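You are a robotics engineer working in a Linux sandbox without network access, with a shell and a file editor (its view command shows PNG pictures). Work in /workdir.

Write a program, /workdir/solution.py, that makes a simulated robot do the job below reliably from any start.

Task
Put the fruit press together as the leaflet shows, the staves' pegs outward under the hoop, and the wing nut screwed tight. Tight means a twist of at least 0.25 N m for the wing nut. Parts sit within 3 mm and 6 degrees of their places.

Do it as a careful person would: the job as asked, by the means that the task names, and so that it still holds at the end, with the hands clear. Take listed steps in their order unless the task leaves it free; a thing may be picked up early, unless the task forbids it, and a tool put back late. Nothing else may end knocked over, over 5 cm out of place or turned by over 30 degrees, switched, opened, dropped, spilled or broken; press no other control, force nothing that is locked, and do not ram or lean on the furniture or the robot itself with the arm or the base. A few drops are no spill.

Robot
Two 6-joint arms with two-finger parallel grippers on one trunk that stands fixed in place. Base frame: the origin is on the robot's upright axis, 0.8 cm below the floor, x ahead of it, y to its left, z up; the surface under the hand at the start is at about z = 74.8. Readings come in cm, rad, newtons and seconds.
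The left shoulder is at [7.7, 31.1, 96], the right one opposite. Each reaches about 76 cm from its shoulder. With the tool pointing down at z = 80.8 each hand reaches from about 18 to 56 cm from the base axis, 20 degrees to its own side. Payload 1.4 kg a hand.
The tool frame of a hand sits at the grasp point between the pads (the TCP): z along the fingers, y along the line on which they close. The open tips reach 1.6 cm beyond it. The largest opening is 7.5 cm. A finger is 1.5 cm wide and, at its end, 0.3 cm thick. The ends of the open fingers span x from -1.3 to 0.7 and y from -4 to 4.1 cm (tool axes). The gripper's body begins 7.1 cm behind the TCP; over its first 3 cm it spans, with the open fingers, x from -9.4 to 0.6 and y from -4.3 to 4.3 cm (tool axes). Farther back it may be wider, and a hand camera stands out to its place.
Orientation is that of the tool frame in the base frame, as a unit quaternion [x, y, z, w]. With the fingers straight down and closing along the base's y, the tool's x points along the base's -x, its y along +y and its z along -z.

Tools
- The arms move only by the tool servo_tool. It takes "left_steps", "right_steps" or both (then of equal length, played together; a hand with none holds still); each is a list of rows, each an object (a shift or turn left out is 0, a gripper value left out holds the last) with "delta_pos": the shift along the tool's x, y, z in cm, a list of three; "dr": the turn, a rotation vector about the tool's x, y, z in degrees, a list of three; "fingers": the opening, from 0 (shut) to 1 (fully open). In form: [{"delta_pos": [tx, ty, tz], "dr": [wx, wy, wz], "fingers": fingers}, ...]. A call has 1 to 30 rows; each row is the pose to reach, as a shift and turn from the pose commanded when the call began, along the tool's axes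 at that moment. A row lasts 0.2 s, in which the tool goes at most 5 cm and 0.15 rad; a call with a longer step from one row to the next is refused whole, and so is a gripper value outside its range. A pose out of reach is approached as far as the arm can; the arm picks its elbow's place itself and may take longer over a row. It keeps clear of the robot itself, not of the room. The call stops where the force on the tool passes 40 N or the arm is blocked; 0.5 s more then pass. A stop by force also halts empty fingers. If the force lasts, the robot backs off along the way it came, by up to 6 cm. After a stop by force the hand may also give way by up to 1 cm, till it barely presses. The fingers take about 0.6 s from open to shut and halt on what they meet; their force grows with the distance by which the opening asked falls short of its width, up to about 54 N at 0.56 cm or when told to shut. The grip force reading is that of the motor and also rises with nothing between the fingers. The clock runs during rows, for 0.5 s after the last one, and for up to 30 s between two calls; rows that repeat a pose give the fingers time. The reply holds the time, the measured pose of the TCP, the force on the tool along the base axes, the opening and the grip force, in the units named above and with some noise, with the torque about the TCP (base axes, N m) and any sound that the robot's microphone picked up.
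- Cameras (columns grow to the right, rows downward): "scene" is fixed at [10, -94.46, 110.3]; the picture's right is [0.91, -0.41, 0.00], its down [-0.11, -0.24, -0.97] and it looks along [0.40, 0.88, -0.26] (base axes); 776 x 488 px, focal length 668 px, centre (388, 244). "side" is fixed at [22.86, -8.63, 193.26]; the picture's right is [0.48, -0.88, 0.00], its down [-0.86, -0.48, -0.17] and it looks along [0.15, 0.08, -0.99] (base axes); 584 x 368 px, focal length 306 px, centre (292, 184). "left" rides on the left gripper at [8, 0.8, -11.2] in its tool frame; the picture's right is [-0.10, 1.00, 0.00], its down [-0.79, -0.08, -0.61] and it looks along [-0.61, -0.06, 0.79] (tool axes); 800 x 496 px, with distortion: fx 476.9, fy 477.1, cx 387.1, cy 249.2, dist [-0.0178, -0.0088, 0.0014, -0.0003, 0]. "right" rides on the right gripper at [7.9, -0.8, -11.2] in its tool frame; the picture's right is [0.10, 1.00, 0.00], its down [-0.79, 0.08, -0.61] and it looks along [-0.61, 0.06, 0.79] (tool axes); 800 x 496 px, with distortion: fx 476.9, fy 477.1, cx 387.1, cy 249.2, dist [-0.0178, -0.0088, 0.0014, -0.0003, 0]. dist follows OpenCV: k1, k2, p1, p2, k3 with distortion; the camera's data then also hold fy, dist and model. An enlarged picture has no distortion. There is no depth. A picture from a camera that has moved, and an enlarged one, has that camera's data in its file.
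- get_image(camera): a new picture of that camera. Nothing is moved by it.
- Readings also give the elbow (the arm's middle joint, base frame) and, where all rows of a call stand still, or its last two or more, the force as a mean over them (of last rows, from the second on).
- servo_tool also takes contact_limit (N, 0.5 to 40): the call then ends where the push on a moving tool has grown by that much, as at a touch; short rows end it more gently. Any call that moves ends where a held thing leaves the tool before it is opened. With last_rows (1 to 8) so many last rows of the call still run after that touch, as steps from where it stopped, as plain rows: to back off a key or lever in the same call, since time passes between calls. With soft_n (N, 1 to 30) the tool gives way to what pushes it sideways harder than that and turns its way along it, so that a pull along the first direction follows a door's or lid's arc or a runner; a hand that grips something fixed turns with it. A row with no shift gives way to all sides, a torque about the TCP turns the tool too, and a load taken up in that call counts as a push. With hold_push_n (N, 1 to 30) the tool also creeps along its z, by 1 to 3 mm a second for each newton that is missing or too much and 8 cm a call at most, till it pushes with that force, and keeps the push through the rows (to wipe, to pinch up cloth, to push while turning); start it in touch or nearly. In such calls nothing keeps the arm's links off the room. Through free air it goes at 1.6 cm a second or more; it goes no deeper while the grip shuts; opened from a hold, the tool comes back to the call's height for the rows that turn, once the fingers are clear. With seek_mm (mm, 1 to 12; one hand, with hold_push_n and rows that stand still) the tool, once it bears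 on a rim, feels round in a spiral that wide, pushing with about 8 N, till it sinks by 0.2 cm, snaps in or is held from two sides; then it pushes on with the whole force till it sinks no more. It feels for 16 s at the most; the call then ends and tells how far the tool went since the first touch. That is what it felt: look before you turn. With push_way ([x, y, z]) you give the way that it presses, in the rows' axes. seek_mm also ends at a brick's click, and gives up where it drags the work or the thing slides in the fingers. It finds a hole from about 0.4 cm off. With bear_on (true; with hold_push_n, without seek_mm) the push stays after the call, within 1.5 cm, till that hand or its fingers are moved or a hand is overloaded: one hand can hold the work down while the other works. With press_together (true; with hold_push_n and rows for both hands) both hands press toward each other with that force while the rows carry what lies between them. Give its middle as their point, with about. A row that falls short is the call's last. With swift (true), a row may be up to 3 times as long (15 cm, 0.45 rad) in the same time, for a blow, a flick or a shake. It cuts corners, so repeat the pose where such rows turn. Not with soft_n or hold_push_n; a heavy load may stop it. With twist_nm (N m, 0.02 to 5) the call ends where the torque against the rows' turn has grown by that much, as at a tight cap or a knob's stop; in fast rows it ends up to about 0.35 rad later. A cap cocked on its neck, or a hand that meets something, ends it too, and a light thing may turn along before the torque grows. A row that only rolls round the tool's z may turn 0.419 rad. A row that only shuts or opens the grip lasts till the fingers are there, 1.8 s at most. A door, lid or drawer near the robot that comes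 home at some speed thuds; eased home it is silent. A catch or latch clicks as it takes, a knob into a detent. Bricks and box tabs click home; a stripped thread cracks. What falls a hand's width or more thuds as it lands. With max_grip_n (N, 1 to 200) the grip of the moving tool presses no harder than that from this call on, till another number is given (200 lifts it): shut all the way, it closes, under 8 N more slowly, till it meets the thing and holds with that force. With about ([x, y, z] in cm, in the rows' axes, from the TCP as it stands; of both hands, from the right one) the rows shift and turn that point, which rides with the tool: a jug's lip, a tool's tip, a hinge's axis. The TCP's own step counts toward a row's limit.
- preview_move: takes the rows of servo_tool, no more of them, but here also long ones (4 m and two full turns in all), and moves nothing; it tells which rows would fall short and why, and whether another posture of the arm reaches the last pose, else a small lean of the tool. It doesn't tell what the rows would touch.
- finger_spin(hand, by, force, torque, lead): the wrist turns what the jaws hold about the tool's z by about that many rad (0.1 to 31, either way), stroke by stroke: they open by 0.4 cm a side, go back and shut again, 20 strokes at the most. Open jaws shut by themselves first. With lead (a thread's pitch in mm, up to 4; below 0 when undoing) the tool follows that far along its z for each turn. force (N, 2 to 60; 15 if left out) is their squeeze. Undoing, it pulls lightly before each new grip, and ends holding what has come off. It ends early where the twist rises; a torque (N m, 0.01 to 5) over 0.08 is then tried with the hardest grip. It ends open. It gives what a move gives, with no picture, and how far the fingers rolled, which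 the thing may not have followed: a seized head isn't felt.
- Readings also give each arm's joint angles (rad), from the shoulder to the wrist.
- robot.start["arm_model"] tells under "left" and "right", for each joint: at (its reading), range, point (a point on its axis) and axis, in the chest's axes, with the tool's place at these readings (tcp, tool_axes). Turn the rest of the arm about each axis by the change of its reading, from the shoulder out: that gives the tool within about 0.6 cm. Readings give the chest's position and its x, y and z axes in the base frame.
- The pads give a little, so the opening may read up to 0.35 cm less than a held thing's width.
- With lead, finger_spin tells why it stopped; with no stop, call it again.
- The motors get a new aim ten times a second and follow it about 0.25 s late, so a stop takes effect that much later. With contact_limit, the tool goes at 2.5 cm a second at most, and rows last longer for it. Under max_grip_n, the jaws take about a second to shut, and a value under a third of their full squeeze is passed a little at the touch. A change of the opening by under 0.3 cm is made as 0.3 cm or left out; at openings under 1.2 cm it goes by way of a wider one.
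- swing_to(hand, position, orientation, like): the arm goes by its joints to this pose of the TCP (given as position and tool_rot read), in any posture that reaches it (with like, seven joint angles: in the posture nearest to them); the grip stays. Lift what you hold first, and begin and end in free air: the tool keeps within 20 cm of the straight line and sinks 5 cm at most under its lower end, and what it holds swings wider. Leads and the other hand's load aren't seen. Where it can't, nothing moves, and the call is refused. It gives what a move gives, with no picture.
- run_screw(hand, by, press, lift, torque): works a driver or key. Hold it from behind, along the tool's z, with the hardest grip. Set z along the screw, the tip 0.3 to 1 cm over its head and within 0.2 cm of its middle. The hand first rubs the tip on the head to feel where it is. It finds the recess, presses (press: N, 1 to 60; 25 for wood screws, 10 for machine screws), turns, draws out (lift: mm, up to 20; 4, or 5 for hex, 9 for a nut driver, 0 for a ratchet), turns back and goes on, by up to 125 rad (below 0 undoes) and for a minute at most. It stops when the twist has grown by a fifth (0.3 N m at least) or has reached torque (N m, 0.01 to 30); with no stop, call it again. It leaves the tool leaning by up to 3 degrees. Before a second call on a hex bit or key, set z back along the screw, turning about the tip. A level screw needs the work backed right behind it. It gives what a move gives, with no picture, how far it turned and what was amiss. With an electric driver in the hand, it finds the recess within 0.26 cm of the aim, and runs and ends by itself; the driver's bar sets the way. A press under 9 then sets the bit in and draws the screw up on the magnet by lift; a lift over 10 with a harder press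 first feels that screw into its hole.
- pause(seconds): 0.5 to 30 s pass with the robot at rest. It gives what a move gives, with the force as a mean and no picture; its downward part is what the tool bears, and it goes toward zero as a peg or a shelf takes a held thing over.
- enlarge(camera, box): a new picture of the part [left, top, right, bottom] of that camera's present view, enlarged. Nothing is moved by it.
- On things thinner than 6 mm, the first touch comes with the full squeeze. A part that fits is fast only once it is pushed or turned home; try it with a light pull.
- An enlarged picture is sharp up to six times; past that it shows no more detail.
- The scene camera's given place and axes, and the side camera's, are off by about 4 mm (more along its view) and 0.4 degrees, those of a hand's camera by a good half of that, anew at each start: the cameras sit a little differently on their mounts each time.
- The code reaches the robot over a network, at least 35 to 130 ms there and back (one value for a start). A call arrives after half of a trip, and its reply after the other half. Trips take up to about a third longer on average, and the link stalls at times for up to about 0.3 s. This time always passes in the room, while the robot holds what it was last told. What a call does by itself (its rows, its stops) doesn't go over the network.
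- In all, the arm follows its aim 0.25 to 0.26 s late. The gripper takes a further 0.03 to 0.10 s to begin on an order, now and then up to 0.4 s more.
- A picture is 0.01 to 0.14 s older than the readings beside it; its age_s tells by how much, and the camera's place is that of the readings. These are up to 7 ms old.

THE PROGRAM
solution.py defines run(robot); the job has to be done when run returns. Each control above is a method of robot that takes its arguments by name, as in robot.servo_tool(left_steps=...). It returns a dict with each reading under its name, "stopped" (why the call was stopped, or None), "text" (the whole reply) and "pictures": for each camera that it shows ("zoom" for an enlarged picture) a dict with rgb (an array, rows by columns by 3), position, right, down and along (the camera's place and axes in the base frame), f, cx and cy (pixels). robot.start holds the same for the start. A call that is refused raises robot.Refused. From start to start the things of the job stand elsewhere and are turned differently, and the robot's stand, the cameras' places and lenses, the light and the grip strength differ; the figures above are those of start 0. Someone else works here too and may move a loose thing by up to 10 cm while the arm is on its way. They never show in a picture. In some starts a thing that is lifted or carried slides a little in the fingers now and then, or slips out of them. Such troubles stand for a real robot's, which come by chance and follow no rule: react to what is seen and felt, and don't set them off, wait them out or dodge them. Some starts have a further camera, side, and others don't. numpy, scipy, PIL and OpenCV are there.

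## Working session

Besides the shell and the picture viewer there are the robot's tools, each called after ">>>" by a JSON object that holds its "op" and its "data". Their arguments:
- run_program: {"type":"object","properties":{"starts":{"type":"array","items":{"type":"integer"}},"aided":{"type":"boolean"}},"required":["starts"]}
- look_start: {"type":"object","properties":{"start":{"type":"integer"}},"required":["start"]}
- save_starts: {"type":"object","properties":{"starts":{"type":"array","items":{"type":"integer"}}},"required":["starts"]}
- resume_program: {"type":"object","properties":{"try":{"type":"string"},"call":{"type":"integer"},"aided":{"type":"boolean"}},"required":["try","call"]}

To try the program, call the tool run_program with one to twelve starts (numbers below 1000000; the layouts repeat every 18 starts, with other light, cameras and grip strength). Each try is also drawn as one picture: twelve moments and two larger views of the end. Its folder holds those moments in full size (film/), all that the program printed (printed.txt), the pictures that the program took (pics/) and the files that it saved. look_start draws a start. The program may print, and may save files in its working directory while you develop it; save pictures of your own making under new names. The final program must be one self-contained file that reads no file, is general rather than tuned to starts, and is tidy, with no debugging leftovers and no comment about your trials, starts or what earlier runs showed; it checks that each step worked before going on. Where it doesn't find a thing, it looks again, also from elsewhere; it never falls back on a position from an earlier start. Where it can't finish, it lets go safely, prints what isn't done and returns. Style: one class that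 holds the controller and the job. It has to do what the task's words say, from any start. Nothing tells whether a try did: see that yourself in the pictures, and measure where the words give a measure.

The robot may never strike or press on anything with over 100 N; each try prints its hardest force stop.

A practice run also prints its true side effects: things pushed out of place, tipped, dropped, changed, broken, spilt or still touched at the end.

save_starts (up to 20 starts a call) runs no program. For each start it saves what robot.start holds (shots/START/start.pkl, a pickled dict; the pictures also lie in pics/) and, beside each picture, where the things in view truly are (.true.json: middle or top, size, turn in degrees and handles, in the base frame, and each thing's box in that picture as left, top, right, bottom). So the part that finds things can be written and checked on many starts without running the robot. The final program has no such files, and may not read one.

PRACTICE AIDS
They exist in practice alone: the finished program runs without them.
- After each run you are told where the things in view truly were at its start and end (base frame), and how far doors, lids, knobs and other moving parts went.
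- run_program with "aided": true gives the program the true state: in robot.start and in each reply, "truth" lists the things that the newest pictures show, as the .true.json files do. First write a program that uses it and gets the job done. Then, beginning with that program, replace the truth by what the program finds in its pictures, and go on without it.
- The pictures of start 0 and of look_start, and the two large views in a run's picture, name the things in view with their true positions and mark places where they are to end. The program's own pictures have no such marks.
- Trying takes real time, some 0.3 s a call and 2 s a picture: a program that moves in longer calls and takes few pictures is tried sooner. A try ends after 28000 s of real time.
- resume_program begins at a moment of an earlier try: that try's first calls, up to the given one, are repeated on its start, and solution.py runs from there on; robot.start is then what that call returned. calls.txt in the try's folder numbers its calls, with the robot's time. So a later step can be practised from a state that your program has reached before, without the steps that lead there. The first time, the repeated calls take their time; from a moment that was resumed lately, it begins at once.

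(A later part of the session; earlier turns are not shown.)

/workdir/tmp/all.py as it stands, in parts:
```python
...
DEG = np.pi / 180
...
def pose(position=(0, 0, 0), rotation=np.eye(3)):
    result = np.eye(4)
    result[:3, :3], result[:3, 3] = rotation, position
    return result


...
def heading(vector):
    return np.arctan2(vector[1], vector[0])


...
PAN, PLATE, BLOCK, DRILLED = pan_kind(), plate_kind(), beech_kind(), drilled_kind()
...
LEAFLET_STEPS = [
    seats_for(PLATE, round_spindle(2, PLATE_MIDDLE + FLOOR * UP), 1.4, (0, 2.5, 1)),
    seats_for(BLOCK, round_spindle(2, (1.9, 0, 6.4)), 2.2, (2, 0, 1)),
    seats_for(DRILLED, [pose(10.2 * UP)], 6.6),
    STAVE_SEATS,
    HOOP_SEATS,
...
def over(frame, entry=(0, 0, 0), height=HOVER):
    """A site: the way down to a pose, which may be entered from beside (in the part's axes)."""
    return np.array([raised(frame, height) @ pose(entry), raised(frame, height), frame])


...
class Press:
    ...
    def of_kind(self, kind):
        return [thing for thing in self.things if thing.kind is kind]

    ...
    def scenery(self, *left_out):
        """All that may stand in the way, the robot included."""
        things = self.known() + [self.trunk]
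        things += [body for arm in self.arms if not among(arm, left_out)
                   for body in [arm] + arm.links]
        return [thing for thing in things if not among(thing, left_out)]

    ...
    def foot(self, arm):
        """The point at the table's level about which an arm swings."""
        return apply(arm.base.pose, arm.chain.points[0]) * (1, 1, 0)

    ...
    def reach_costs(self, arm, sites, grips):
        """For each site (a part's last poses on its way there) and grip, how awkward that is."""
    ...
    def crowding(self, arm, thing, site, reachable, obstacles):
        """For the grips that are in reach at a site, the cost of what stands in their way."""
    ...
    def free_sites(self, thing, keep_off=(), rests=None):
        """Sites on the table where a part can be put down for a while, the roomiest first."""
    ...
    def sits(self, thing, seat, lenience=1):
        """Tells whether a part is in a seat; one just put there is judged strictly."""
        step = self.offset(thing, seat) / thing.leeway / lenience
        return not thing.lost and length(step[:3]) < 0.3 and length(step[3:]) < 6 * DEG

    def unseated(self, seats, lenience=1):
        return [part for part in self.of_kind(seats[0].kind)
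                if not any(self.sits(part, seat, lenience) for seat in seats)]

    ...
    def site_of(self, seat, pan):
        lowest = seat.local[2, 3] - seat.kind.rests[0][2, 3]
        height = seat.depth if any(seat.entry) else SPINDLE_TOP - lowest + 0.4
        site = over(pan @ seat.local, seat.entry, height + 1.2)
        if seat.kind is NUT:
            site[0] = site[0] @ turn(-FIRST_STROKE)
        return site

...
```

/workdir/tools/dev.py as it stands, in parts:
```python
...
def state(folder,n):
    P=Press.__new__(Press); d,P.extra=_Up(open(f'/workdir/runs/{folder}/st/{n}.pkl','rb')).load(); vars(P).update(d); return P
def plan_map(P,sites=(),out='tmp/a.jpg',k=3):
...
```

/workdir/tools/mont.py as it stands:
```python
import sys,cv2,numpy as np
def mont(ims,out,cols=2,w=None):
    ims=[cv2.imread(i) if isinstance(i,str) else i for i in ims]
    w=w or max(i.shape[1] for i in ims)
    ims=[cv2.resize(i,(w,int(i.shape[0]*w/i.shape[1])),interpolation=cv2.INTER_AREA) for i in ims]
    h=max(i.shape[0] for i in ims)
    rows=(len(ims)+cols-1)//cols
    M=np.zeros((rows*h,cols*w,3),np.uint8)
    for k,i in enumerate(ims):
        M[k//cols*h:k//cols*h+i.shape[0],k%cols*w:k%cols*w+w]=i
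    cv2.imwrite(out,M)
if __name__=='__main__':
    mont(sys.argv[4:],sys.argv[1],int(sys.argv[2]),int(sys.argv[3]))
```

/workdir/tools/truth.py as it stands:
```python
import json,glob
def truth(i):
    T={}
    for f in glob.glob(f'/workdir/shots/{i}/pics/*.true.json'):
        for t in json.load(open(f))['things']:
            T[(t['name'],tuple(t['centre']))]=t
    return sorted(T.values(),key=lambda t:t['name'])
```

```bash
cd /workdir; cat tools/dev.py; cat src/c_parts.py; cat py; cat build
```

```text
import sys,os,pickle,json,time,glob
sys.path.insert(0,'/workdir/tools')
exec(compile(''.join(open(f).read() for f in sorted(glob.glob('/workdir/src/*.py'))),'/workdir/tmp/all.py','exec'))
open('/workdir/tmp/all.py','w').write(''.join(open(f).read() for f in sorted(glob.glob('/workdir/src/*.py'))))
from mont import mont
from truth import truth
np.set_printoptions(precision=3,suppress=True,linewidth=200)
exec(open('/workdir/tools/devfun.py').read())
def records(path):
    R=[]
    with open(path+'/rec.pkl','rb') as f:
        while True:
            try: R.append(pickle.load(f))
            except EOFError: return R
def decoded(r): return {**r,'pictures':{c:{**p,'rgb':cv2.imdecode(p['rgb'],1)} for c,p in r['pictures'].items()}}
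class Loose:
    """replays a record picture by picture"""
    Refused=KeyError
    def __init__(s,path): s.R=records(path); s.start=decoded(s.R[0][2]); s.n=0
    def __getattr__(s,name):
        def f(**k):
            j=next(i for i in range(s.n+1,len(s.R)) if s.R[i][0] in('get_image','enlarge'))
            if name in('get_image','enlarge'):
                j=next(i for i in range(j,len(s.R)) if s.R[i][1].get('camera')==k['camera']); s.R.insert(s.n+1,s.R.pop(j)) if s.R[j-1][0]=='enlarge' else None
                s.n=next(i for i in range(s.n+1,len(s.R)) if s.R[i][0] in('get_image','enlarge')); return decoded(s.R[s.n][2])
            return next(s.R[i][2] for i in range(j,-1,-1) if 'left_position' in s.R[i][2])
        return f
Press.debug=lambda s,v:None; Press.trace=lambda s,*a:None; Press.keep=lambda s,*a:None
Press.note=lambda s,*a,level=1:print(*a) if level<=VERB[0] else None
VERB=[1]
def surveyed(path):
    P=Press(Loose(path)); out=[]
    def keep(n,v): out.append(v); raise StopIteration
    P.keep=keep; P.route=lambda arm,goal:goal[None]
    try: P.survey()
    except StopIteration: pass
    return P,out[0]
def refit(P,views,kind,make,par,rounds=6,sig=.3):
    """fits shape parameters; make(**par) gives a shape"""
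    names=list(par); p0=dict(par)
    for it in range(rounds):
        s=kind.shape=make(**par); D=[]
        for n in names:
            e=make(**{**par,n:par[n]+1e-4}).ends; D.append((e[s.edge,0]+s.along[:,None]*(e[s.edge,1]-e[s.edge,0])-s.points)/1e-4)
        D=np.array(D); H=np.eye(len(names))/sig**2; g=np.array([p0[n]-par[n] for n in names])/sig**2; sup=[]
        for v,others,things in views:
            d=render(v,others,blank(v))
            for t in things:
                e=visible_edges(v,d,t)
                if len(e.points)<30: continue
                W=np.diag([.1]*3+[.004]*3)**2; f=fit_edges(v,t.pose,e,W); sup.append(f.support)
                blur=max(1.2,6*(1-1.3*it/rounds))*v.f/apart(v.pose,t.pose)[0]/13
                pl,wo=find_steps(v,e,project(v,apply(t.pose,e.points))[0],int(3*blur)+2); b=wo*np.exp(-.5*((pl-(f.slopes@f.step)[:,None]*(it>rounds/2))/blur)**2)
                m=pl[np.arange(len(b)),b.argmax(1)]; w=b.max(1)/(b.max(1)+.25)/blur**2/3
                J=np.c_[f.slopes,np.einsum('pnj,nj->np',D[:,e.index],f.slopes[:,:3]@t.pose[:3,:3])]
                A=J.T*w@J; c=J.T*w@m; K=A[6:,:6]@inverse(A[:6,:6]+inverse(W)); H+=A[6:,6:]-K@A[:6,6:]; g+=c[6:]-K@c[:6]
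        for n,x in zip(names,np.linalg.solve(H,g)): par[n]+=float(x)
        print(np.mean(sup).round(2),end=' ')
    print(kind.name,{n:round(x,2) for n,x in par.items()})
def traces(path):
    R=[]
    with open(path+'/trace.pkl','rb') as f:
        while True:
            try: R.append(pickle.load(f))
            except EOFError: return R
def start_of(path): return pickle.load(open(path+'/rec.pkl','rb'))[2]
_KINDS=[PAN,PLATE,BLOCK,DRILLED,STAVE,HOOP,DISC,NUT,RACK,LEAFLET]
class _Up(pickle.Unpickler):
    def persistent_load(s,n): return next(k for k in _KINDS if k.name==n)
def state(folder,n):
    P=Press.__new__(Press); d,P.extra=_Up(open(f'/workdir/runs/{folder}/st/{n}.pkl','rb')).load(); vars(P).update(d); return P
def plan_map(P,sites=(),out='tmp/a.jpg',k=3):
    im=np.where(P.table>0,230,90).astype(np.uint8)
    im=cv2.cvtColor(cv2.resize(im,None,fx=k,fy=k,interpolation=0),cv2.COLOR_GRAY2BGR)
    def dot(p,c,r=0): q=((p-CORNER)/CELL*k).astype(int); cv2.circle(im,(int(q[1]),int(q[0])),r,c,-1)
    for t in P.things:
        if not t.lost:
            for p in apply(t.pose,t.kind.shape.points): dot(p,(0,0,255))
    for s in sites: dot(s[-1][:3,3],(0,160,0),2)
    for a in P.arms: dot(P.foot(a)+(5,0,0),(255,0,0),5)
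    im=im[::-1,::-1]
    if out: cv2.imwrite(out,im)
    return im
class _Pk(pickle.Pickler):
    def persistent_id(s,o): return next((k.name for k in _KINDS if k is o),None) if type(o) is SimpleNamespace else None
def cached(folder):
    f=f'/workdir/tmp/sv_{folder}.pkl'
    if not os.path.exists(f):
        P,views=surveyed('/workdir/runs/'+folder)
        for v in views: del v.drawing
        _Pk(open(f,'wb')).dump(({k:v for k,v in vars(P).items() if k not in('robot','keep','route')},views))
    P=Press.__new__(Press); d,views=_Up(open(f,'rb')).load(); vars(P).update(d); P.prepare(views); return P,views
def end_truth(folder):
    import re
    L=int(folder.split('start')[1]); T=[dict(t) for t in truth(L%18)]
    if L==49: [t for t in T if t['name']=='press pan'][0]['centre']=np.add([t for t in T if t['name']=='press pan'][0]['centre'],(-2.5,-5.4,0))
    return T
def true_things(P,L):
    T=truth(L%18); z=[t for t in T if t['name']=='press pan'][0]; G=P.pan.pose@inverse(true_pose(z))
    return [SimpleNamespace(kind=KIND[t['name']],pose=G@true_pose(t)) for t in T]
def found(folder):
    P=Press.__new__(Press); d,views=_Up(open(f'/workdir/tmp/fd_{folder}.pkl','rb')).load(); vars(P).update(d); P.prepare(views); return P,views
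def crops(P,views,point,things,out='tmp/a.jpg',r=14,cols=6,w=260):
    ims=[]
    for k,v in enumerate(views):
        px,d=project(v,np.array(point,float))
        if d<3 or not inside(v,px,-30): continue
        im=overlay(P,v,1,things); h=int(r*v.f/d); im=cv2.getRectSubPix(im,(2*h,2*h),tuple(map(float,np.clip(px,0,v.size-1))))
        im=cv2.resize(im,(w,w),interpolation=cv2.INTER_CUBIC); cv2.putText(im,str(k),(5,20),0,.7,(255,255,255),2); ims.append(im)
    while len(ims)%cols: ims.append(np.zeros((w,w,3),np.uint8))
    cv2.imwrite(out,np.vstack([np.hstack(ims[i:i+cols]) for i in range(0,len(ims),cols)]))
# ---------------------------------------------------------------- the things on the table

def both(size):
    return -size, size


def rectangle(x, y, z):
    return [(x, y, z), (-x, y, z), (-x, -y, z), (x, -y, z)]


def rest_poses(shape, twins):
    """The ways in which a shape can lie on the table, upright first; its origin is its middle."""
    planes, rests = ConvexHull(shape.corners).equations, []
    for plane in sorted(planes, key=lambda plane: (plane[2] > -0.9999, -plane[3])):
        up, height = -plane[:3], -plane[3]
        rest = raised(inverse(facing((0, 0, 0), up, Y if abs(up[1]) < 0.7 else X)), height)
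        sole = apply(inverse(rest), [(0.08 * height + 0.05) * level(angle) for angle in circle(8)])
        steady = (sole @ planes[:, :3].T + planes[:, 3]).max() < 1e-6
        if steady and all(old[2, :3] @ twin[:3, :3] @ up < 0.97 for old in rests for twin in twins):
            rests.append(rest)
    return rests


def grips_for(pinches, twins):
    """All ways to hold a part: the tool's pose in its axes, the jaws' gap and a cost."""
    jaws = {}
    for (point, axis, gap, cost), twin, sign in itertools.product(pinches, twins, (-1, 1)):
        frame = twin @ facing(point, X if axis is UP else -UP, sign * axis)
        jaws[tuple(frame[:3, 1::2].round(3).flat)] = frame, gap, cost
    slants = [turn(angle, Y) @ pose(-PAD) for angle in circle(36)]
    tools = np.array([frame @ slant for frame, _, _ in jaws.values() for slant in slants])
    gaps, costs = (np.repeat([jaw[k] for jaw in jaws.values()], len(slants)) for k in (1, 2))
    return SimpleNamespace(tools=tools, gaps=gaps, costs=costs)


def make_kind(name, stuff, solids, blocks, pinches=(), twins=(), mass=0.0, spacing=0.25, tilts=()):
    """A kind of thing.

    A pinch is a point, the way that the jaws close, their gap and a cost. Twins are the turns that
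    leave it the same. From the tilts (degrees and axis), it tips back upright by itself.
    """
    shape, twins = make_shape(solids, spacing), np.array([np.eye(4), *twins])
    tilts = [turn(sign * angle * DEG, axis) for angle, axis in tilts for sign in (-1, 1)]
    some = spread_out(shape.points, 3 * spacing)
    return SimpleNamespace(
        name=name, stuff=stuff, shape=shape, blocks=blocks, twins=twins, mass=mass, riders=(),
        grips=grips_for(pinches, twins[:4]),
        leanings=[raised(tilt, -apply(tilt, shape.corners)[:, 2].min()) for tilt in tilts],
        rests=rest_poses(shape, twins) if mass else [np.eye(4)], size=length(shape.corners).max(),
        outline=shape.points[some], outward=unit(shape.sides[some].sum(1)))


PAD = np.array([-0.35, 0, 0.75])
FLIPS = [turn(np.pi, axis) for axis in (X, Y, UP)]
FLOOR, SLOT_TOP, SPINDLE_TOP, PITCH = 3.0, 4.4, 15.0, 0.175
PLATE_MIDDLE = np.array([0, 2.3, 0.95])


def pan_kind():
    solids = [lathe([(9.36, 2.52), (9.6, 4.16), (9.22, 4.16), (9.1, FLOOR)], 64, RED),
              lathe([(0.6, FLOOR), (0.6, 14.82), (0.48, 14.94)], 16, STEEL),
              box(both(4.56), both(0.1), (FLOOR, 3.94), RED),
              box(both(1.65), (-12.15, -9.3), (2.52, 2.88), RED)]
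    solids += [box((k * 1.36, k * 1.65), (-12.15, -9.3), (2.88, 3.91), RED) for k in (-1, 1)]
    corner = [(4.98, 1.92), (6.69, 1.92), (6.69, 2.77), (6.09, 3.37), (4.88, 2.16)]
    socket = [box(xs, both(1.92), (FLOOR, 4.35), MIRROR, STEEL)
              for xs in ((4.98, 5.31), (6.36, 6.69))]
    socket.append(prism(corner, FLOOR, 4.35, MIRROR, STEEL))
    solids += [placed(turn(angle), solid) for angle in circle(8) for solid in socket]
    blocks = [column(9.6, (0, FLOOR)), column(9.6, (0, 4.2), 0.4), column(7, (0, SLOT_TOP), 2),
              column(0.6, (0, SPINDLE_TOP)), block(both(1.65), (-12.2, -9.4), (2.5, 4))]
    pinches = [(5.5 * UP, level(angle), 1.2, 0) for angle in circle(24)[:12]]
    return make_kind("pan", RED, solids, blocks, pinches, spacing=0.4)


def plate_kind():
    outline = [4.87 * level(angle)[:2] for angle in np.linspace(0.051, np.pi - 0.051, 25)]
    outline += [(-0.74, 0.25), (-0.74, 0.73), (0.74, 0.73), (0.74, 0.25)]
    handle = both(0.67), (1.36, 4.24), (1.37, 3.54)
    solids = [prism(outline, 0.03, 1.37, DARKWOOD), box(*handle, DARKWOOD)]
    blocks = [block(both(x), (0.25, y), (0, 1.4)) for x, y in ((4.8, 2.2), (4, 3.7), (2.6, 4.8))]
    blocks = np.array(blocks + [block(*handle)]) - np.r_[PLATE_MIDDLE, np.zeros(5)]
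    pinches = [((0, 0.7, 2), X, 1.4, 0), ((0, 1.4, 2), X, 1.4, 0.3), ((0, 0.5, 2), Y, 2.9, 1)]
    pinches += [((0, 1.4, 2.4), X, 1.4, 6)] + [((x, 0.2, -0.2), Y, 4.5, 6) for x in both(1.5)]
    return make_kind("half plate", DARKWOOD, [placed(pose(-PLATE_MIDDLE), s) for s in solids],
                     blocks, pinches, mass=0.04, tilts=[(40, X), (50, Y)])


def beech_kind():
    pinches = [((0, 2.3, 1.3), X, 2.2, 0), ((0, 0, 1.3), X, 2.2, 0), ((0, 0, 1.1), Y, 7, 4),
               ((0.3, 0, 0), UP, 4, 0), ((0.3, 2.3, 0), UP, 4, 0.5)]
    return make_kind("beech block", BEECH, [box(both(1.07), both(3.46), both(1.94), BEECH)],
                     [block(both(1.1), both(3.5), both(2))], pinches, FLIPS, 0.045)


def drilled_kind():
    half = [0.68 * level(angle)[:2] for angle in np.linspace(np.pi / 2, -np.pi / 2, 11)]
    half += [(0, -1.68), (3.97, -1.68), (3.97, 1.68), (0, 1.68)]
    solids = [placed(turn(angle), prism(half, -1.75, 1.75, BEECH)) for angle in circle(2)]
    pinches = [((0, 0, 0.6), Y, 3.4, 0), ((2.8, 0, 0.6), Y, 3.4, 1), ((1.8, 0.5, 0), UP, 3.6, 0)]
    return make_kind("drilled block", BEECH, solids, [block(both(4), both(1.7), both(1.8))],
                     pinches, FLIPS, 0.065)


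def stave_kind():
    solids = [loft([rectangle(1.89, 0.5, -4.96), rectangle(1.89, 0.5, 4.37),
                    rectangle(1.65, 0.29, 4.92)], OAK),
              placed(pose((0, 0, 1.73), rot(X * np.pi / 2)),
                     lathe([(0.33, 0.5), (0.33, 1.32)], 12, PEG))]
    blocks = [block(both(1.9), both(0.5), both(5)), block(both(0.33), (-1.35, 0), (1.4, 2.1))]
    pinches = [((0, 0, 3.5), Y, 1, 0), ((0, 0, 3.5), X, 3.8, 1.5), ((0, 0, 0), X, 3.8, 1.5)]
    pinches += [((0, y, 1), X, 3.8, 2) for y in both(0.7)]
    return make_kind("stave", OAK, solids, blocks, pinches, mass=0.03)


def hoop_kind():
    lugs = [((k * 6.9, k * 9.57), both(0.68), both(0.76)) for k in (-1, 1)]
    solids = [lathe([(6.68, -0.78), (7.04, -0.78), (7.04, 0.78), (6.68, 0.78)], 64, BAND, True)]
    solids += [box(*lug, BAND, STEEL) for lug in lugs]
    blocks = [column(7.04, both(0.8), 0.36)] + [block(*lug) for lug in lugs]
    pinches = [((8.4, 0, z), Y, 1.4, 2 * z) for z in (0.25, 0.6)]
    return make_kind("hoop", BAND, solids, blocks, pinches, FLIPS, 0.2, 0.35)


def disc_kind():
    profile = [(0.64, -0.56), (2.69, -0.56), (2.69, 0.45), (2.59, 0.55), (0.64, 0.55)]
    twins = [turn(angle) @ flip for angle in circle(24) for flip in (np.eye(4), FLIPS[0])]
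    return make_kind("disc", BLACK, [lathe(profile, 36, BLACK, True)], [column(2.7, both(0.6))],
                     [((0, 0, z), Y, 5.4, z) for z in (0.45, 0.75)], twins[1:], 0.19, 0.2)


def nut_kind():
    wing = loft([[(x, -y, low), (x, y, low), (x, y, low + 1.5), (x, -y, low + 1.5)]
                 for x, y, low in ((1.2, 0.59, -0.9), (4.37, 0.43, -0.11))], GLOSS)
    profile = [(0.63, -1.47), (1.41, -1.47), (1.41, 0.7), (1.3, 0.86), (0.63, 0.86)]
    hub = lathe(profile, 24, GLOSS, True)
    blocks = [column(1.4, (-1.5, 0.9)), block(both(4.4), both(0.55), (-0.9, 1.4))]
    pinches = [(-0.1 * UP, level(flat * DEG), 2.8, cost)
               for flat, cost in ((67.5, 0), (112.5, 0.8))]
    pinches.append(((0, 0.8, -0.3), UP, 2.3, 2))
    return make_kind("wing nut", RED, [hub, wing, placed(FLIPS[2], wing)], blocks,
                     pinches, FLIPS[2:], 0.12, 0.2, [(30, X)])


def rack_kind():
    ys, zs = [-5.49, -4.09, -2.91, 2.91, 4.09, 5.49], (0, 1.32)
    xs = [-13] + [6.2 * k + x for k in (-1.5, -0.5, 0.5, 1.5) for x in both(1.98)] + [13]
    solids = [box(both(13), ys[i:i + 2], zs, BEECH) for i in (0, 2, 4)]
    solids += [box(xs[j:j + 2], ys[i:i + 2], zs, BEECH) for i in (1, 3) for j in range(0, 10, 2)]
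    solids.append(box(both(12), both(4.5), (0, 0.4), BEECH))
    return make_kind("rack", BEECH, solids, [block(both(13), both(5.5), (0, 1.4))], spacing=0.6)


def leaflet_kind():
    """The leaflet's board, with its origin in the middle of its lower edge."""
    board = both(21), (0, 30), (-0.4, 0)
    stand = block(*board[:2], (-20, 0))
    kind = make_kind("leaflet", PAPER, [box(*board, PAPER)], [stand], spacing=1)
    kind.rests = [raised(turn(60 * DEG, X), 0.4)]
    return kind


PAN, PLATE, BLOCK, DRILLED = pan_kind(), plate_kind(), beech_kind(), drilled_kind()
STAVE, HOOP, DISC, NUT = stave_kind(), hoop_kind(), disc_kind(), nut_kind()
RACK, LEAFLET = rack_kind(), leaflet_kind()
ON_THE_TABLE = [PAN, RACK, LEAFLET, DRILLED, HOOP, DISC, NUT] + [PLATE, BLOCK] * 2 + [STAVE] * 8


#!/bin/bash
export PYTHONPATH=$PYTHONPATH:/workdir/tools OMP_NUM_THREADS=1 OPENBLAS_NUM_THREADS=1
rm -f /workdir/tmp/a.jpg
exec python3 "$@"
#!/usr/bin/env python3
"""build [final | exp/file.py]"""
import sys,glob
s=''.join(open(f).read() for f in sorted(glob.glob('/workdir/src/*.py')))
if sys.argv[1:]==['final']: s=''.join(l for l in s.splitlines(True) if not l.rstrip().endswith('# DEV'))
else: s+=open('/workdir/tools/devtail.py').read()+''.join(open(f).read() for f in sys.argv[1:])
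compile(s,'solution.py','exec'); open('/workdir/solution.py','w').write(s); print(s.count('\n'),'lines')
```

```bash
cd /workdir; cat src/e_arm.py
```

```text
# ---------------------------------------------------------------- arms

JOINTS = [0, 1, 3, 4, 5, 6]
FINGER_FRONT = 0.64
# Cuts through a finger: the tool's z, the x of the finger's back edge, and its thickness.
FINGER = np.array([(-6.3, -9.3, 2.23), (-5.6, -9.2, 2.42), (-4.6, -5.4, 2.06),
                   (-1.0, -2.79, 0.59), (1.2, -1.3, 0.24), (1.72, -0.61, 0.24)])
FULL_GAP = 7.5
HAND_CORNERS = np.array([(x, side * y, z, 1) for side in (-1, 1) for x, y, z in (
    (0.6, 0, 1.6), (-1, 0, 1.5), (0.6, 4.5, -5.8), (-9.4, 4.5, -5.6), (10, 1.5, -12))])
HAND_BLOCKS = [block((-9.4, 0.7), both(6.2), (-9, -4.6)), block((-5.4, 0.7), both(5.5), (-4.6, -1)),
               block((-2.8, 0.7), both(4.4), (-1, 1.7))]
TRUNK = (-10, 17), both(45), (-17.5, -10.5)


def make_chain(model):
    """The joints of an arm in the chest's axes, and the rods that stand for its links."""
    points, axes = np.array(model["point"])[JOINTS], unit(np.array(model["axis"])[JOINTS])
    tool = pose(model["tcp"], Rotation.from_matrix(np.array(model["tool_axes"]).T).as_matrix())
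    twists = np.zeros((6, 4, 4))
    for twist, point, axis in zip(twists, points, axes):
        twist[:3, :3], twist[:3, 3] = crossing(axis), np.cross(point, axis)
    wrist = points[5] + axes[5] * (axes[5] @ (points[4] - points[5]))
    crook = points[2] + rot(-0.55 * axes[2]) @ unit(points[3] - points[2]) * 8
    rods = [(0, points[0] - UP * 4, points[1], 5.0), (1, points[1], points[2], 4.5),
            (2, points[2], crook, 4.5), (2, crook, points[3], 3.8),
            (3, points[3], points[4], 3.5), (3, wrist, 1.6 * points[4] - 0.6 * wrist, 3.6)]
    rods += [(5, apply(tool, start), apply(tool, end), radius) for start, end, radius in (
        ((-4.4, 0, -16), (-4.4, 0, -10), 3.6), ((-1, 0, -11.7), (7, 0, -11.7), 1.2),
        ((8.8, -0.8, -12.2), (8.8, 0.8, -12.2), 1.8))]
    return SimpleNamespace(
        points=points, axes=axes, tool=tool, twists=twists, wrist=wrist, rods=rods,
        at=np.array(model["at"])[JOINTS], limits=np.array(model["range"])[JOINTS])


def link_moves(chain, joints):
    """How each link has moved from where the chain has it; for any number of postures."""
    angles, twists = (joints - chain.at)[..., None, None], chain.twists
    moves = np.eye(4) + np.sin(angles) * twists + (1 - np.cos(angles)) * (twists @ twists)
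    for k in range(1, 6):
        moves[..., k, :, :] = moves[..., k - 1, :, :] @ moves[..., k, :, :]
    return moves


def forward(chain, joints):
    return link_moves(chain, joints)[..., 5, :, :] @ chain.tool


def moved(moves, points):
    return np.einsum("...ij,...j->...i", moves[..., :3, :3], points) + moves[..., :3, 3]


def joint_lines(chain, moves):
    return moved(moves, chain.points), np.einsum("...ij,...j->...i", moves[..., :3, :3], chain.axes)


def jacobian(chain, joints):
    """The tool's step for a turn of each joint."""
    moves = link_moves(chain, joints)
    points, axes = joint_lines(chain, moves)
    return np.c_[np.cross(axes, apply(moves[5], chain.tool[:3, 3]) - points), axes].T


def weight_torques(chain, joints, weights=None):
    """Joint torques (N m) from weights (link, kg, point); by default from the arm's own."""
    if weights is None:
        middles = (chain.points[1:] + chain.points[:-1]) / 2
        weights = [(1, 1.47, middles[1]), (2, 0.98, middles[2]), (3, 0.47, middles[3]),
                   (4, 0.4, chain.points[5]), (5, 0.7, apply(chain.tool, (-4.4, 0, -10)))]
    moves = link_moves(chain, joints)
    points, axes = joint_lines(chain, moves)
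    return sum(-0.0981 * mass * (np.arange(6) <= link)
               * np.cross(axes, moved(moves[..., [link], :, :], point) - points)[..., 2]
               for link, mass, point in weights)


def angle_about(axis, start, end):
    """The angle about an axis that takes one vector to another."""
    along = (axis * start).sum(-1) * (axis * end).sum(-1)
    return np.arctan2((axis * np.cross(start, end)).sum(-1), (start * end).sum(-1) - along)


def turned(vectors, axis, angles):
    along, angles = axis * (vectors @ axis)[..., None], np.asarray(angles)[..., None]
    return along + np.cos(angles) * (vectors - along) + np.sin(angles) * np.cross(axis, vectors)


def backward(chain, tools):
    """The joint angles for any number of tool poses, whether within the limits or not."""
    points, axes, hinge = chain.points, chain.axes, chain.axes[1]
    move = tools @ inverse(chain.tool)
    wrist = moved(move, chain.wrist) - points[0]
    swing = angle_about(axes[0], chain.wrist - points[0], wrist)
    wrist, fifth, sixth = (turned(vector, axes[0], -swing) for vector in (
        wrist, move[..., :3, :3] @ axes[4], move[..., :3, :3] @ axes[5]))
    across = unit(np.cross(hinge, sixth)) * np.sign(axes[4] @ np.cross(hinge, axes[5]))
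    pitch = angle_about(hinge, axes[4], across)
    reach = wrist + points[0] - points[1] - turned(chain.wrist - points[3], hinge, pitch)
    upper, fore = points[2] - points[1], points[3] - points[2]
    cosine = (length(reach) ** 2 - upper @ upper - fore @ fore) / (2 * length(upper) * length(fore))
    elbow = np.arccos(np.clip(cosine, -1, 1)) - angle_about(hinge, upper, fore)
    shoulder = angle_about(hinge, upper + turned(fore, hinge, elbow), reach)
    return chain.at + np.stack([swing, shoulder, elbow, pitch - shoulder - elbow,
                                angle_about(across, turned(axes[5], hinge, pitch), sixth),
                                angle_about(sixth, across, fifth)], -1)


def slack(chain, joints):
    """How far postures are from the joints' limits, a straight elbow and the robot's body."""
    room = np.minimum(joints - chain.limits[:, 0], chain.limits[:, 1] - joints).min(-1)
    room = np.minimum(room, np.minimum((joints[..., 2] - 0.5) / 2, 2.78 - joints[..., 2]))
    close = (room > 0) & (joints[..., 2] > 1.3)
    corners = (forward(chain, joints[close]) @ HAND_CORNERS.T).swapaxes(-1, -2)[..., :3]
    shoulder = distance_to([column(0, (-8, 8))], corners - chain.points[0])
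    body = np.minimum(distance_to([block(*TRUNK)], corners) - 0.7, shoulder - 8)
    room[close] = np.minimum(room[close], body.min(-1) / 12)
    return room


def gripper_shape(gap, side):
    inner = gap / 2 + 0.06
    solids = [loft([[(back, k * inner, z), (FINGER_FRONT, k * inner, z),
                     (FINGER_FRONT, k * (inner + thick), z), (back, k * (inner + thick), z)]
                    for z, back, thick in FINGER], BLACK) for k in (-1, 1)]
    solids += [box((-9.4, 0.1), both(4.3), (-9, -7.6), BLACK),
               box((-0.6, FINGER_FRONT), (-side * (inner + 2), side * (3.39 - inner)),
                   (-7.1, -6.35), BLACK)]
    return make_shape(solids, 0.12)


def finger_balls():
    """Balls (x, y, z, radius) that fill a finger whose pad is at y = 0."""
    balls = []
    for z in (1.5, 1.1, 0.6, 0, -0.7, -1.5, -2.4, -3.5, -4.7, -6):
        back, thick = (np.interp(z, FINGER[:, 0], FINGER[:, k]) for k in (1, 2))
        radius = thick / 2 + 0.03
        count = int((FINGER_FRONT - back) / (thick + 0.5)) + 2
        balls += [(x, radius, z, radius)
                  for x in np.linspace(back + 0.7 * radius, FINGER_FRONT - 0.7 * radius, count)]
    return np.array(balls)


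FINGER_BALLS = finger_balls()
PALM_BALLS = [(x, y, -8.2, 1.7) for x in (-8.2, -4.4, -0.6) for y in (-3.2, -1.1, 1.1, 3.2)]
PALM_BALLS += [(x, 0, -7.2, 1) for x in np.linspace(-8.5, -0.3, 7)]


def arm_balls(chain, joints, gap, carried):
    """Middles and radii of balls that fill an arm, in the chest's axes, for a list of postures."""
    finger = FINGER_BALLS + (0, gap / 2, 0, 0)
    hand = np.vstack([finger, finger * (1, -1, 1, 1), PALM_BALLS])
    if carried is not None:
        hand = np.vstack([hand, np.pad(carried, ((0, 0), (0, 1)))])
    groups = [(5, apply(chain.tool, hand[:, :3]), hand[:, 3])]
    for link, start, end, radius in chain.rods[1:]:
        count = int(length(end - start) / radius) + 2
        groups.append((link, np.linspace(start, end, count), np.full(count, radius)))
    moves = link_moves(chain, joints).swapaxes(-1, -2)
    middles = [points @ moves[:, link, :3, :3] + moves[:, link, 3:, :3]
               for link, points, _ in groups]
    return np.concatenate(middles, 1), np.concatenate([radii for _, _, radii in groups])


def along(path, stations):
    """Points of a path at fractional indices."""
    return np.stack([np.interp(stations, np.arange(len(path)), track) for track in path.T], -1)


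def straight(frames):
    """Poses on straight lines through frames, without the first."""
    poses = []
    for start, end in zip(frames, frames[1:]):
        step = difference(end, start)
        count = int(length(step[:3]) / 1.5 + length(step[3:]) / 0.15) + 1
        poses += [nudged(start, step * (k + 1) / count) for k in range(count)]
    return np.array(poses)


def row_counts(tools):
    """How many rows the tool needs from each pose to the next."""
    distance, angle = apart(tools[..., 1:, :, :], tools[..., :-1, :, :])
    return np.maximum(distance / 4.5, angle / 0.14)


def paced(chain, commands, pace, rest):
    """Rows along commands that speed up to pace, slow down and then rest."""
    gone = np.r_[0, np.cumsum(row_counts(forward(chain, commands)) + 1e-9)]
    speeds = [1]
    while pace * sum(speeds) < gone[-1] or len(speeds) < 2:
        ramp = np.arange(1, len(speeds) + 2)
        speeds = np.minimum(np.minimum(ramp / 1.5, (ramp[::-1] - 0.5) / 3), 1)
    times = np.r_[np.cumsum(speeds) / sum(speeds), np.ones(rest)] * gone[-1]
    return along(commands, np.interp(times, gone, np.arange(len(gone))))


# ---------------------------------------------------------------- the job

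TABLE_HEIGHT = 74.3
FRICTION = np.array([0.009, 0.023, 0.015, 0.020, 0.009, 0.014])
STIFFNESS = np.array([80, 80, 80, 10, 10, 10])
PLAY = np.array([1, 1.5, 2, 3, 3, 3]) * 1e-3
FOUND = 0.5
HOVER = 4.5
FIRST_SPACE = np.array([(-99, -60, 10), (45, 60, 199)])
CARRY_COST = 4
SHIFT = np.array([0.3, 0.3, 0.03, 0.005, 0.005, 0.05])
SLIDE = np.array([0.2, 0.02, 0.2, 0.003, 0.05, 0.003])
DROP = np.array([0.15, 0.15, 0.2, 0.03, 0.03, 0.03])


def seats_for(kind, frames, depth, entry=(0, 0, 0), drop=0.55):
    """Places in the pan. A part comes from entry's side, sinks by depth and may end by a drop."""
    return [SimpleNamespace(kind=kind, local=frame, depth=depth, entry=entry, drop=drop)
            for frame in frames]


def round_spindle(count, position):
    return [turn(angle) @ pose(position) for angle in circle(count)]


STAVE_SEATS = seats_for(STAVE, round_spindle(8, (0, -5.84, 8)), 1.4, (0, -2.5, 1))
HOOP_SEATS = seats_for(HOOP, [pose(10.88 * UP)], 2.9, drop=1.9)
LEAFLET_STEPS = [
    seats_for(PLATE, round_spindle(2, PLATE_MIDDLE + FLOOR * UP), 1.4, (0, 2.5, 1)),
    seats_for(BLOCK, round_spindle(2, (1.9, 0, 6.4)), 2.2, (2, 0, 1)),
    seats_for(DRILLED, [pose(10.2 * UP)], 6.6),
    STAVE_SEATS,
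    HOOP_SEATS,
    seats_for(DISC, round_spindle(12, 12.6 * UP), 3.0)]
NUT_SEATS = seats_for(NUT, round_spindle(12, 15.75 * UP), 0.75, drop=0.3)
NUT_HOME, FIRST_STROKE, NUT_TWIST = 14.7, 0.8, 0.6


def over(frame, entry=(0, 0, 0), height=HOVER):
    """A site: the way down to a pose, which may be entered from beside (in the part's axes)."""
    return np.array([raised(frame, height) @ pose(entry), raised(frame, height), frame])


def drawn_back(tools, distance):
    """Tool poses on the steepest way up that the open jaws have, past the part between them."""
    way = UP - tools[..., :3, 1] * tools[..., 2:3, 1] - 0.001 * tools[..., :3, 2]
    result = tools.copy()
    result[..., :3, 3] += distance * unit(way)
    return result


def upright(thing):
    return (thing.pose @ thing.kind.twins)[:, 2, 2].max() > 0.95


def sliding(shift):
    return np.array([pose(part * shift) for part in np.linspace(0, 1, 7)[1:]])


def end_grips(thing, toward):
    """Ways to pinch a part's top at the end that points toward the arm, unless that is a wedge."""
    frame = inverse(thing.pose) @ turn(heading(-toward))
    points = apply(inverse(frame), thing.kind.shape.points)
    ahead, aside, height = points[points[:, 2] > points[:, 2].max() - 1].T
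    tools, gaps, costs = [], [], []
    slants = np.arange(0.3, 1.3, 0.02)
    for depth, slant, roll in itertools.product((1.5, 2.2, 3), slants, (0, -0.4, 0.4)):
        wide, narrow = (aside[ahead < ahead.min() + depth - less] for less in (0, 0.7))
        pad = ahead.min() + depth - 0.7, wide.min() + np.ptp(wide) / 2, height.max() - 0.25
        tools.append(frame @ pose(pad) @ turn(np.pi - slant, Y) @ turn(roll) @ pose(-PAD))
        gaps.append(np.ptp(wide))
        costs.append(6 * abs(roll) + 3 - depth if gaps[-1] < min(np.ptp(narrow) + 1, 6) else np.inf)
    return SimpleNamespace(tools=np.array(tools), gaps=np.array(gaps), costs=np.array(costs))


def swivels(thing):
    """Pushes of a fingertip that turn a long part by one of its ends."""
    middle = thing.pose[:3, 3] * (1, 1, 0)
    outline = apply(thing.pose, thing.kind.outline) - middle
    main = np.linalg.svd(outline * (1, 1, 0))[2][0]
    for axis, angle in itertools.product((main, -main), (0.7, -0.7, 1, -1, 1.3, -1.3)):
        half, way = (outline @ axis).max(), np.cross(UP, axis) * np.sign(angle)
        end, pivot = outline[outline @ axis > half - 1.6], pose(middle - 0.5 * half * axis)
        touch = middle + (half - 0.9) * axis + ((end @ way).min() - 0.2) * way
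        touch[2] = max(0.8 * end[:, 2].mean(), 0.55)
        moves = pivot @ [turn(part) for part in np.linspace(0, angle, 7)[1:]] @ inverse(pivot)
        tips = [touch - 1.8 * way, touch, *moved(moves, touch)]
        yield SimpleNamespace(tips=tips + [tips[-1] - 1.5 * unit(tips[-1] - tips[-2])],
                              moves=moves, force=np.zeros(3))


def pulls(thing, toward):
    """Pushes of a fingertip that draw a part along: inside the hoop, or on a top too low to tip."""
    outline, heights = apply(thing.pose, thing.kind.outline), np.arange(0, 11, 0.1)
    for distance, swerve, aside in itertools.product((9, 6, 3), circle(16), (0, -2.6, 2.6)):
        way, touch, press = rot(swerve * UP) @ toward, apply(thing.pose, aside * X) * (1, 1, 0), 6
        plumb = apply(inverse(thing.pose), touch + np.outer(heights, UP))
        depths = -distance_to(thing.kind.blocks, plumb)
        touch[2] = heights[depths > 0].max(initial=0)
        if thing.kind is HOOP and not aside:
            touch, press = touch + 5.2 * way + 0.55 * UP, 0
        elif depths.max() < 0.35 or ((outline - touch) @ way).max() < 1.2 * touch[2]:
            continue
        tips = [touch + 1.5 * UP, touch, *moved(sliding(distance * way), touch)]
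        yield SimpleNamespace(tips=tips + [tips[-1] + 1.5 * UP], moves=sliding(distance * way),
                              force=0.4 * press * way - press * UP)


def pressing(hoop):
    """The push of a fingertip on the hoop's higher lug."""
    touch = apply(hoop.pose, 8.2 * np.sign(hoop.pose[2, 0]) * X) + 0.8 * UP
    return SimpleNamespace(tips=[touch + height * UP for height in (2.5, 0.4, -0.2, 2.5)],
                           moves=[np.eye(4)], force=-4 * UP)


def cheapest_chain(costs, starts, goals):
    """The cheapest carries, as (site, grip) for each taking and putting, with their total cost.

    costs is by site and grip; the first sites are the starts and the next ones the goals.
    """
    totals, layers, best = np.where(np.arange(len(costs)) < starts, 0, np.inf), [], (np.inf, [])
    for _ in range(4):
        taking = totals[:, None] + costs
        putting = taking.min(0) + costs + CARRY_COST
        layers.append((taking.argmin(0), putting.argmin(1)))
        totals = putting.min(1)
        site, steps = starts + totals[starts:starts + goals].argmin(), []
        if totals[site] < best[0]:
            best = totals[site], steps
            for sources, grips in reversed(layers):
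                steps[:0] = [(sources[grips[site]], grips[site]), (site, grips[site])]
                site = steps[0][0]
    return best


class Stuck(Exception):
    """The job can't go on."""


def among(thing, things):
    return any(thing is other for other in things)
```

```bash
cd /workdir; cat > exp/t9.py <<'E'
from dev import *
P=state('049_start9',174)
print(P.pan.pose.round(2), heading(P.pan.pose[:,0])/DEG)
for t in P.things: print(t.kind.name,t.pose[:3,3].round(1),t.lost, t.parent.kind.name if hasattr(t.parent,'kind') else t.parent)
seats=LEAFLET_STEPS[0]
plates=P.of_kind(PLATE); loose=P.unseated(seats)[0]
free=[s for s in seats if not any(P.sits(p,s) for p in plates)]
print(len(free))
site=P.site_of(free[0],P.pan.pose); g=PLATE.grips
obst=P.scenery(loose,*P.arms)
for arm in P.arms:
    for nm,s in (('goal',site),('start',over(loose.pose))):
        c=P.reach_costs(arm,s[None],g)[0]; ok=np.isfinite(c)
        cr=P.crowding(arm,loose,s,ok,obst)
        print(arm.name,nm,[(int(i),round(c[i],1),round(cr[i],1)) for i in np.flatnonzero(ok)])
print(P.foot(P.arms[0]),P.foot(P.arms[1]))
plan_map(P,P.free_sites(loose))
E
./py exp/t9.py
```

```text
[[ -0.18   0.98  -0.    35.82]
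 [ -0.98  -0.18   0.   -10.04]
 [ -0.     0.     1.    -0.  ]
 [  0.     0.     0.     1.  ]] -100.47817778343185
pan [ 35.8 -10.   -0. ] False None
rack [34.6 21.2  0. ] False None
leaflet [ 67.7 -15.6   0.2] False None
drilled block [ 51.9 -24.4   1.8] False None
hoop [54.5 33.8  0.8] False None
disc [ 57.4 -33.4   0.6] False None
wing nut [ 43.2 -40.8   1.5] False None
half plate [ 38.2 -10.4   3.9] False pan
beech block [ 40.6 -30.9   2. ] False None
half plate [ 34.8 -33.9   0.9] True None
beech block [ 48.  -32.5   2. ] False None
stave [56.6  7.8  5. ] False None
stave [48.  15.1  5. ] False None
stave [27.7  2.   5. ] False None
stave [27.   8.7  5. ] False None
stave [57.7 18.4  5.1] False None
stave [41.8 37.9  5. ] False None
stave [25.8 36.   5. ] False None
stave [41.1 42.8  5.1] False None
1
left goal [(36, np.float64(1.3), np.float64(inf)), (70, np.float64(0.9), np.float64(inf)), (71, np.float64(0.6), np.float64(inf)), (108, np.float64(1.1), np.float64(inf)), (142, np.float64(1.2), np.float64(inf)), (143, np.float64(1.0), np.float64(inf)), (144, np.float64(2.7), np.float64(inf)), (173, np.float64(3.9), np.float64(inf)), (174, np.float64(3.4), np.float64(inf)), (175, np.float64(2.9), np.float64(inf)), (176, np.float64(2.4), np.float64(inf)), (177, np.float64(2.1), np.float64(inf)), (178, np.float64(1.8), np.float64(inf)), (179, np.float64(1.7), np.float64(inf)), (252, np.float64(6.9), np.float64(inf)), (286, np.float64(6.9), np.float64(inf)), (287, np.float64(6.7), np.float64(inf)), (318, np.float64(8.4), np.float64(inf)), (319, np.float64(7.9), np.float64(inf)), (320, np.float64(7.4), np.float64(inf)), (321, np.float64(7.1), np.float64(inf)), (322, np.float64(6.8), np.float64(inf)), (323, np.float64(6.7), np.float64(inf)), (360, np.float64(6.6), np.float64(inf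)), (390, np.float64(8.3), np.float64(inf)), (391, np.float64(7.8), np.float64(inf)), (392, np.float64(7.4), np.float64(inf)), (393, np.float64(7.0), np.float64(inf)), (394, np.float64(6.8), np.float64(inf)), (395, np.float64(6.7), np.float64(inf))]
left start [(174, np.float64(3.7), np.float64(inf))]
right goal [(5, np.float64(4.7), np.float64(inf)), (36, np.float64(0.2), np.float64(inf)), (37, np.float64(0.3), np.float64(inf)), (38, np.float64(0.4), np.float64(inf)), (39, np.float64(2.5), np.float64(inf)), (69, np.float64(1.8), np.float64(inf)), (70, np.float64(0.6), np.float64(inf)), (71, np.float64(0.4), np.float64(inf)), (77, np.float64(4.9), np.float64(inf)), (78, np.float64(5.4), np.float64(inf)), (108, np.float64(0.6), np.float64(inf)), (109, np.float64(0.6), np.float64(inf)), (110, np.float64(0.7), np.float64(inf)), (111, np.float64(2.3), np.float64(inf)), (141, np.float64(2.2), np.float64(inf)), (142, np.float64(0.9), np.float64(inf)), (143, np.float64(0.7), np.float64(inf)), (180, np.float64(1.3), np.float64(inf)), (181, np.float64(1.4), np.float64(inf)), (182, np.float64(1.6), np.float64(inf)), (210, np.float64(3.4), np.float64(inf)), (211, np.float64(2.6), np.float64(inf)), (212, np.float64(2.1), np.float64(inf)), (213, np.float64(1.8), np.float64(inf)), (214, np.float64(1.5), np.float64(inf)), (215, np.float64(1.4), np.float64(inf)), (221, np.float64(10.6), np.float64(inf)), (222, np.float64(11.1), np.float64(inf)), (252, np.float64(6.3), np.float64(inf)), (253, np.float64(6.3), np.float64(inf)), (254, np.float64(6.4), np.float64(inf)), (255, np.float64(8.3), np.float64(inf)), (285, np.float64(7.7), np.float64(inf)), (286, np.float64(6.6), np.float64(inf)), (287, np.float64(6.4), np.float64(inf)), (324, np.float64(6.3), np.float64(inf)), (325, np.float64(6.4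), np.float64(inf)), (326, np.float64(6.6), np.float64(inf)), (327, np.float64(7.6), np.float64(inf)), (354, np.float64(8.6), np.float64(inf)), (355, np.float64(7.6), np.float64(inf)), (356, np.float64(7.1), np.float64(inf)), (357, np.float64(6.8), np.float64(inf)), (358, np.float64(6.5), np.float64(inf)), (359, np.float64(6.3), np.float64(inf)), (396, np.float64(6.3), np.float64(inf)), (397, np.float64(6.4), np.float64(inf)), (398, np.float64(6.6), np.float64(inf)), (426, np.float64(8.3), np.float64(inf)), (427, np.float64(7.6), np.float64(inf)), (428, np.float64(7.1), np.float64(inf)), (429, np.float64(6.8), np.float64(inf)), (430, np.float64(6.5), np.float64(inf)), (431, np.float64(6.4), np.float64(inf))]
right start [(36, np.float64(0.0), np.float64(0.3)), (37, np.float64(0.1), np.float64(0.4)), (38, np.float64(0.2), np.float64(0.5)), (39, np.float64(1.3), np.float64(inf)), (69, np.float64(1.2), np.float64(1.5)), (70, np.float64(0.3), np.float64(1.0)), (71, np.float64(0.1), np.float64(0.6)), (108, np.float64(0.3), np.float64(0.3)), (109, np.float64(0.4), np.float64(0.4)), (110, np.float64(0.6), np.float64(0.5)), (111, np.float64(1.3), np.float64(inf)), (142, np.float64(0.8), np.float64(1.0)), (143, np.float64(0.4), np.float64(0.6)), (144, np.float64(1.2), np.float64(0.2)), (145, np.float64(1.3), np.float64(0.3)), (146, np.float64(1.4), np.float64(0.4)), (147, np.float64(1.7), np.float64(0.4)), (148, np.float64(2.1), np.float64(inf)), (174, np.float64(3.4), np.float64(inf)), (175, np.float64(2.8), np.float64(inf)), (176, np.float64(2.2), np.float64(1.3)), (177, np.float64(1.8), np.float64(1.1)), (178, np.float64(1.4), np.float64(0.8)), (179, np.float64(1.3), np.float64(0.5)), (180, np.float64(1.5), np.float64(0.2)), (181, np.float64(1.5), np.float64(0.3)), (182, np.float64(1.7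), np.float64(0.4)), (183, np.float64(1.9), np.float64(0.4)), (184, np.float64(2.3), np.float64(0.4)), (185, np.float64(2.8), np.float64(1.5)), (215, np.float64(3.9), np.float64(0.5)), (252, np.float64(6.0), np.float64(0.0)), (253, np.float64(6.1), np.float64(0.0)), (254, np.float64(6.3), np.float64(0.0)), (255, np.float64(7.2), np.float64(2.4)), (286, np.float64(6.4), np.float64(0.0)), (287, np.float64(6.1), np.float64(0.0))]
[ 6.361 30.384  0.   ] [  5.173 -29.996   0.   ]
```

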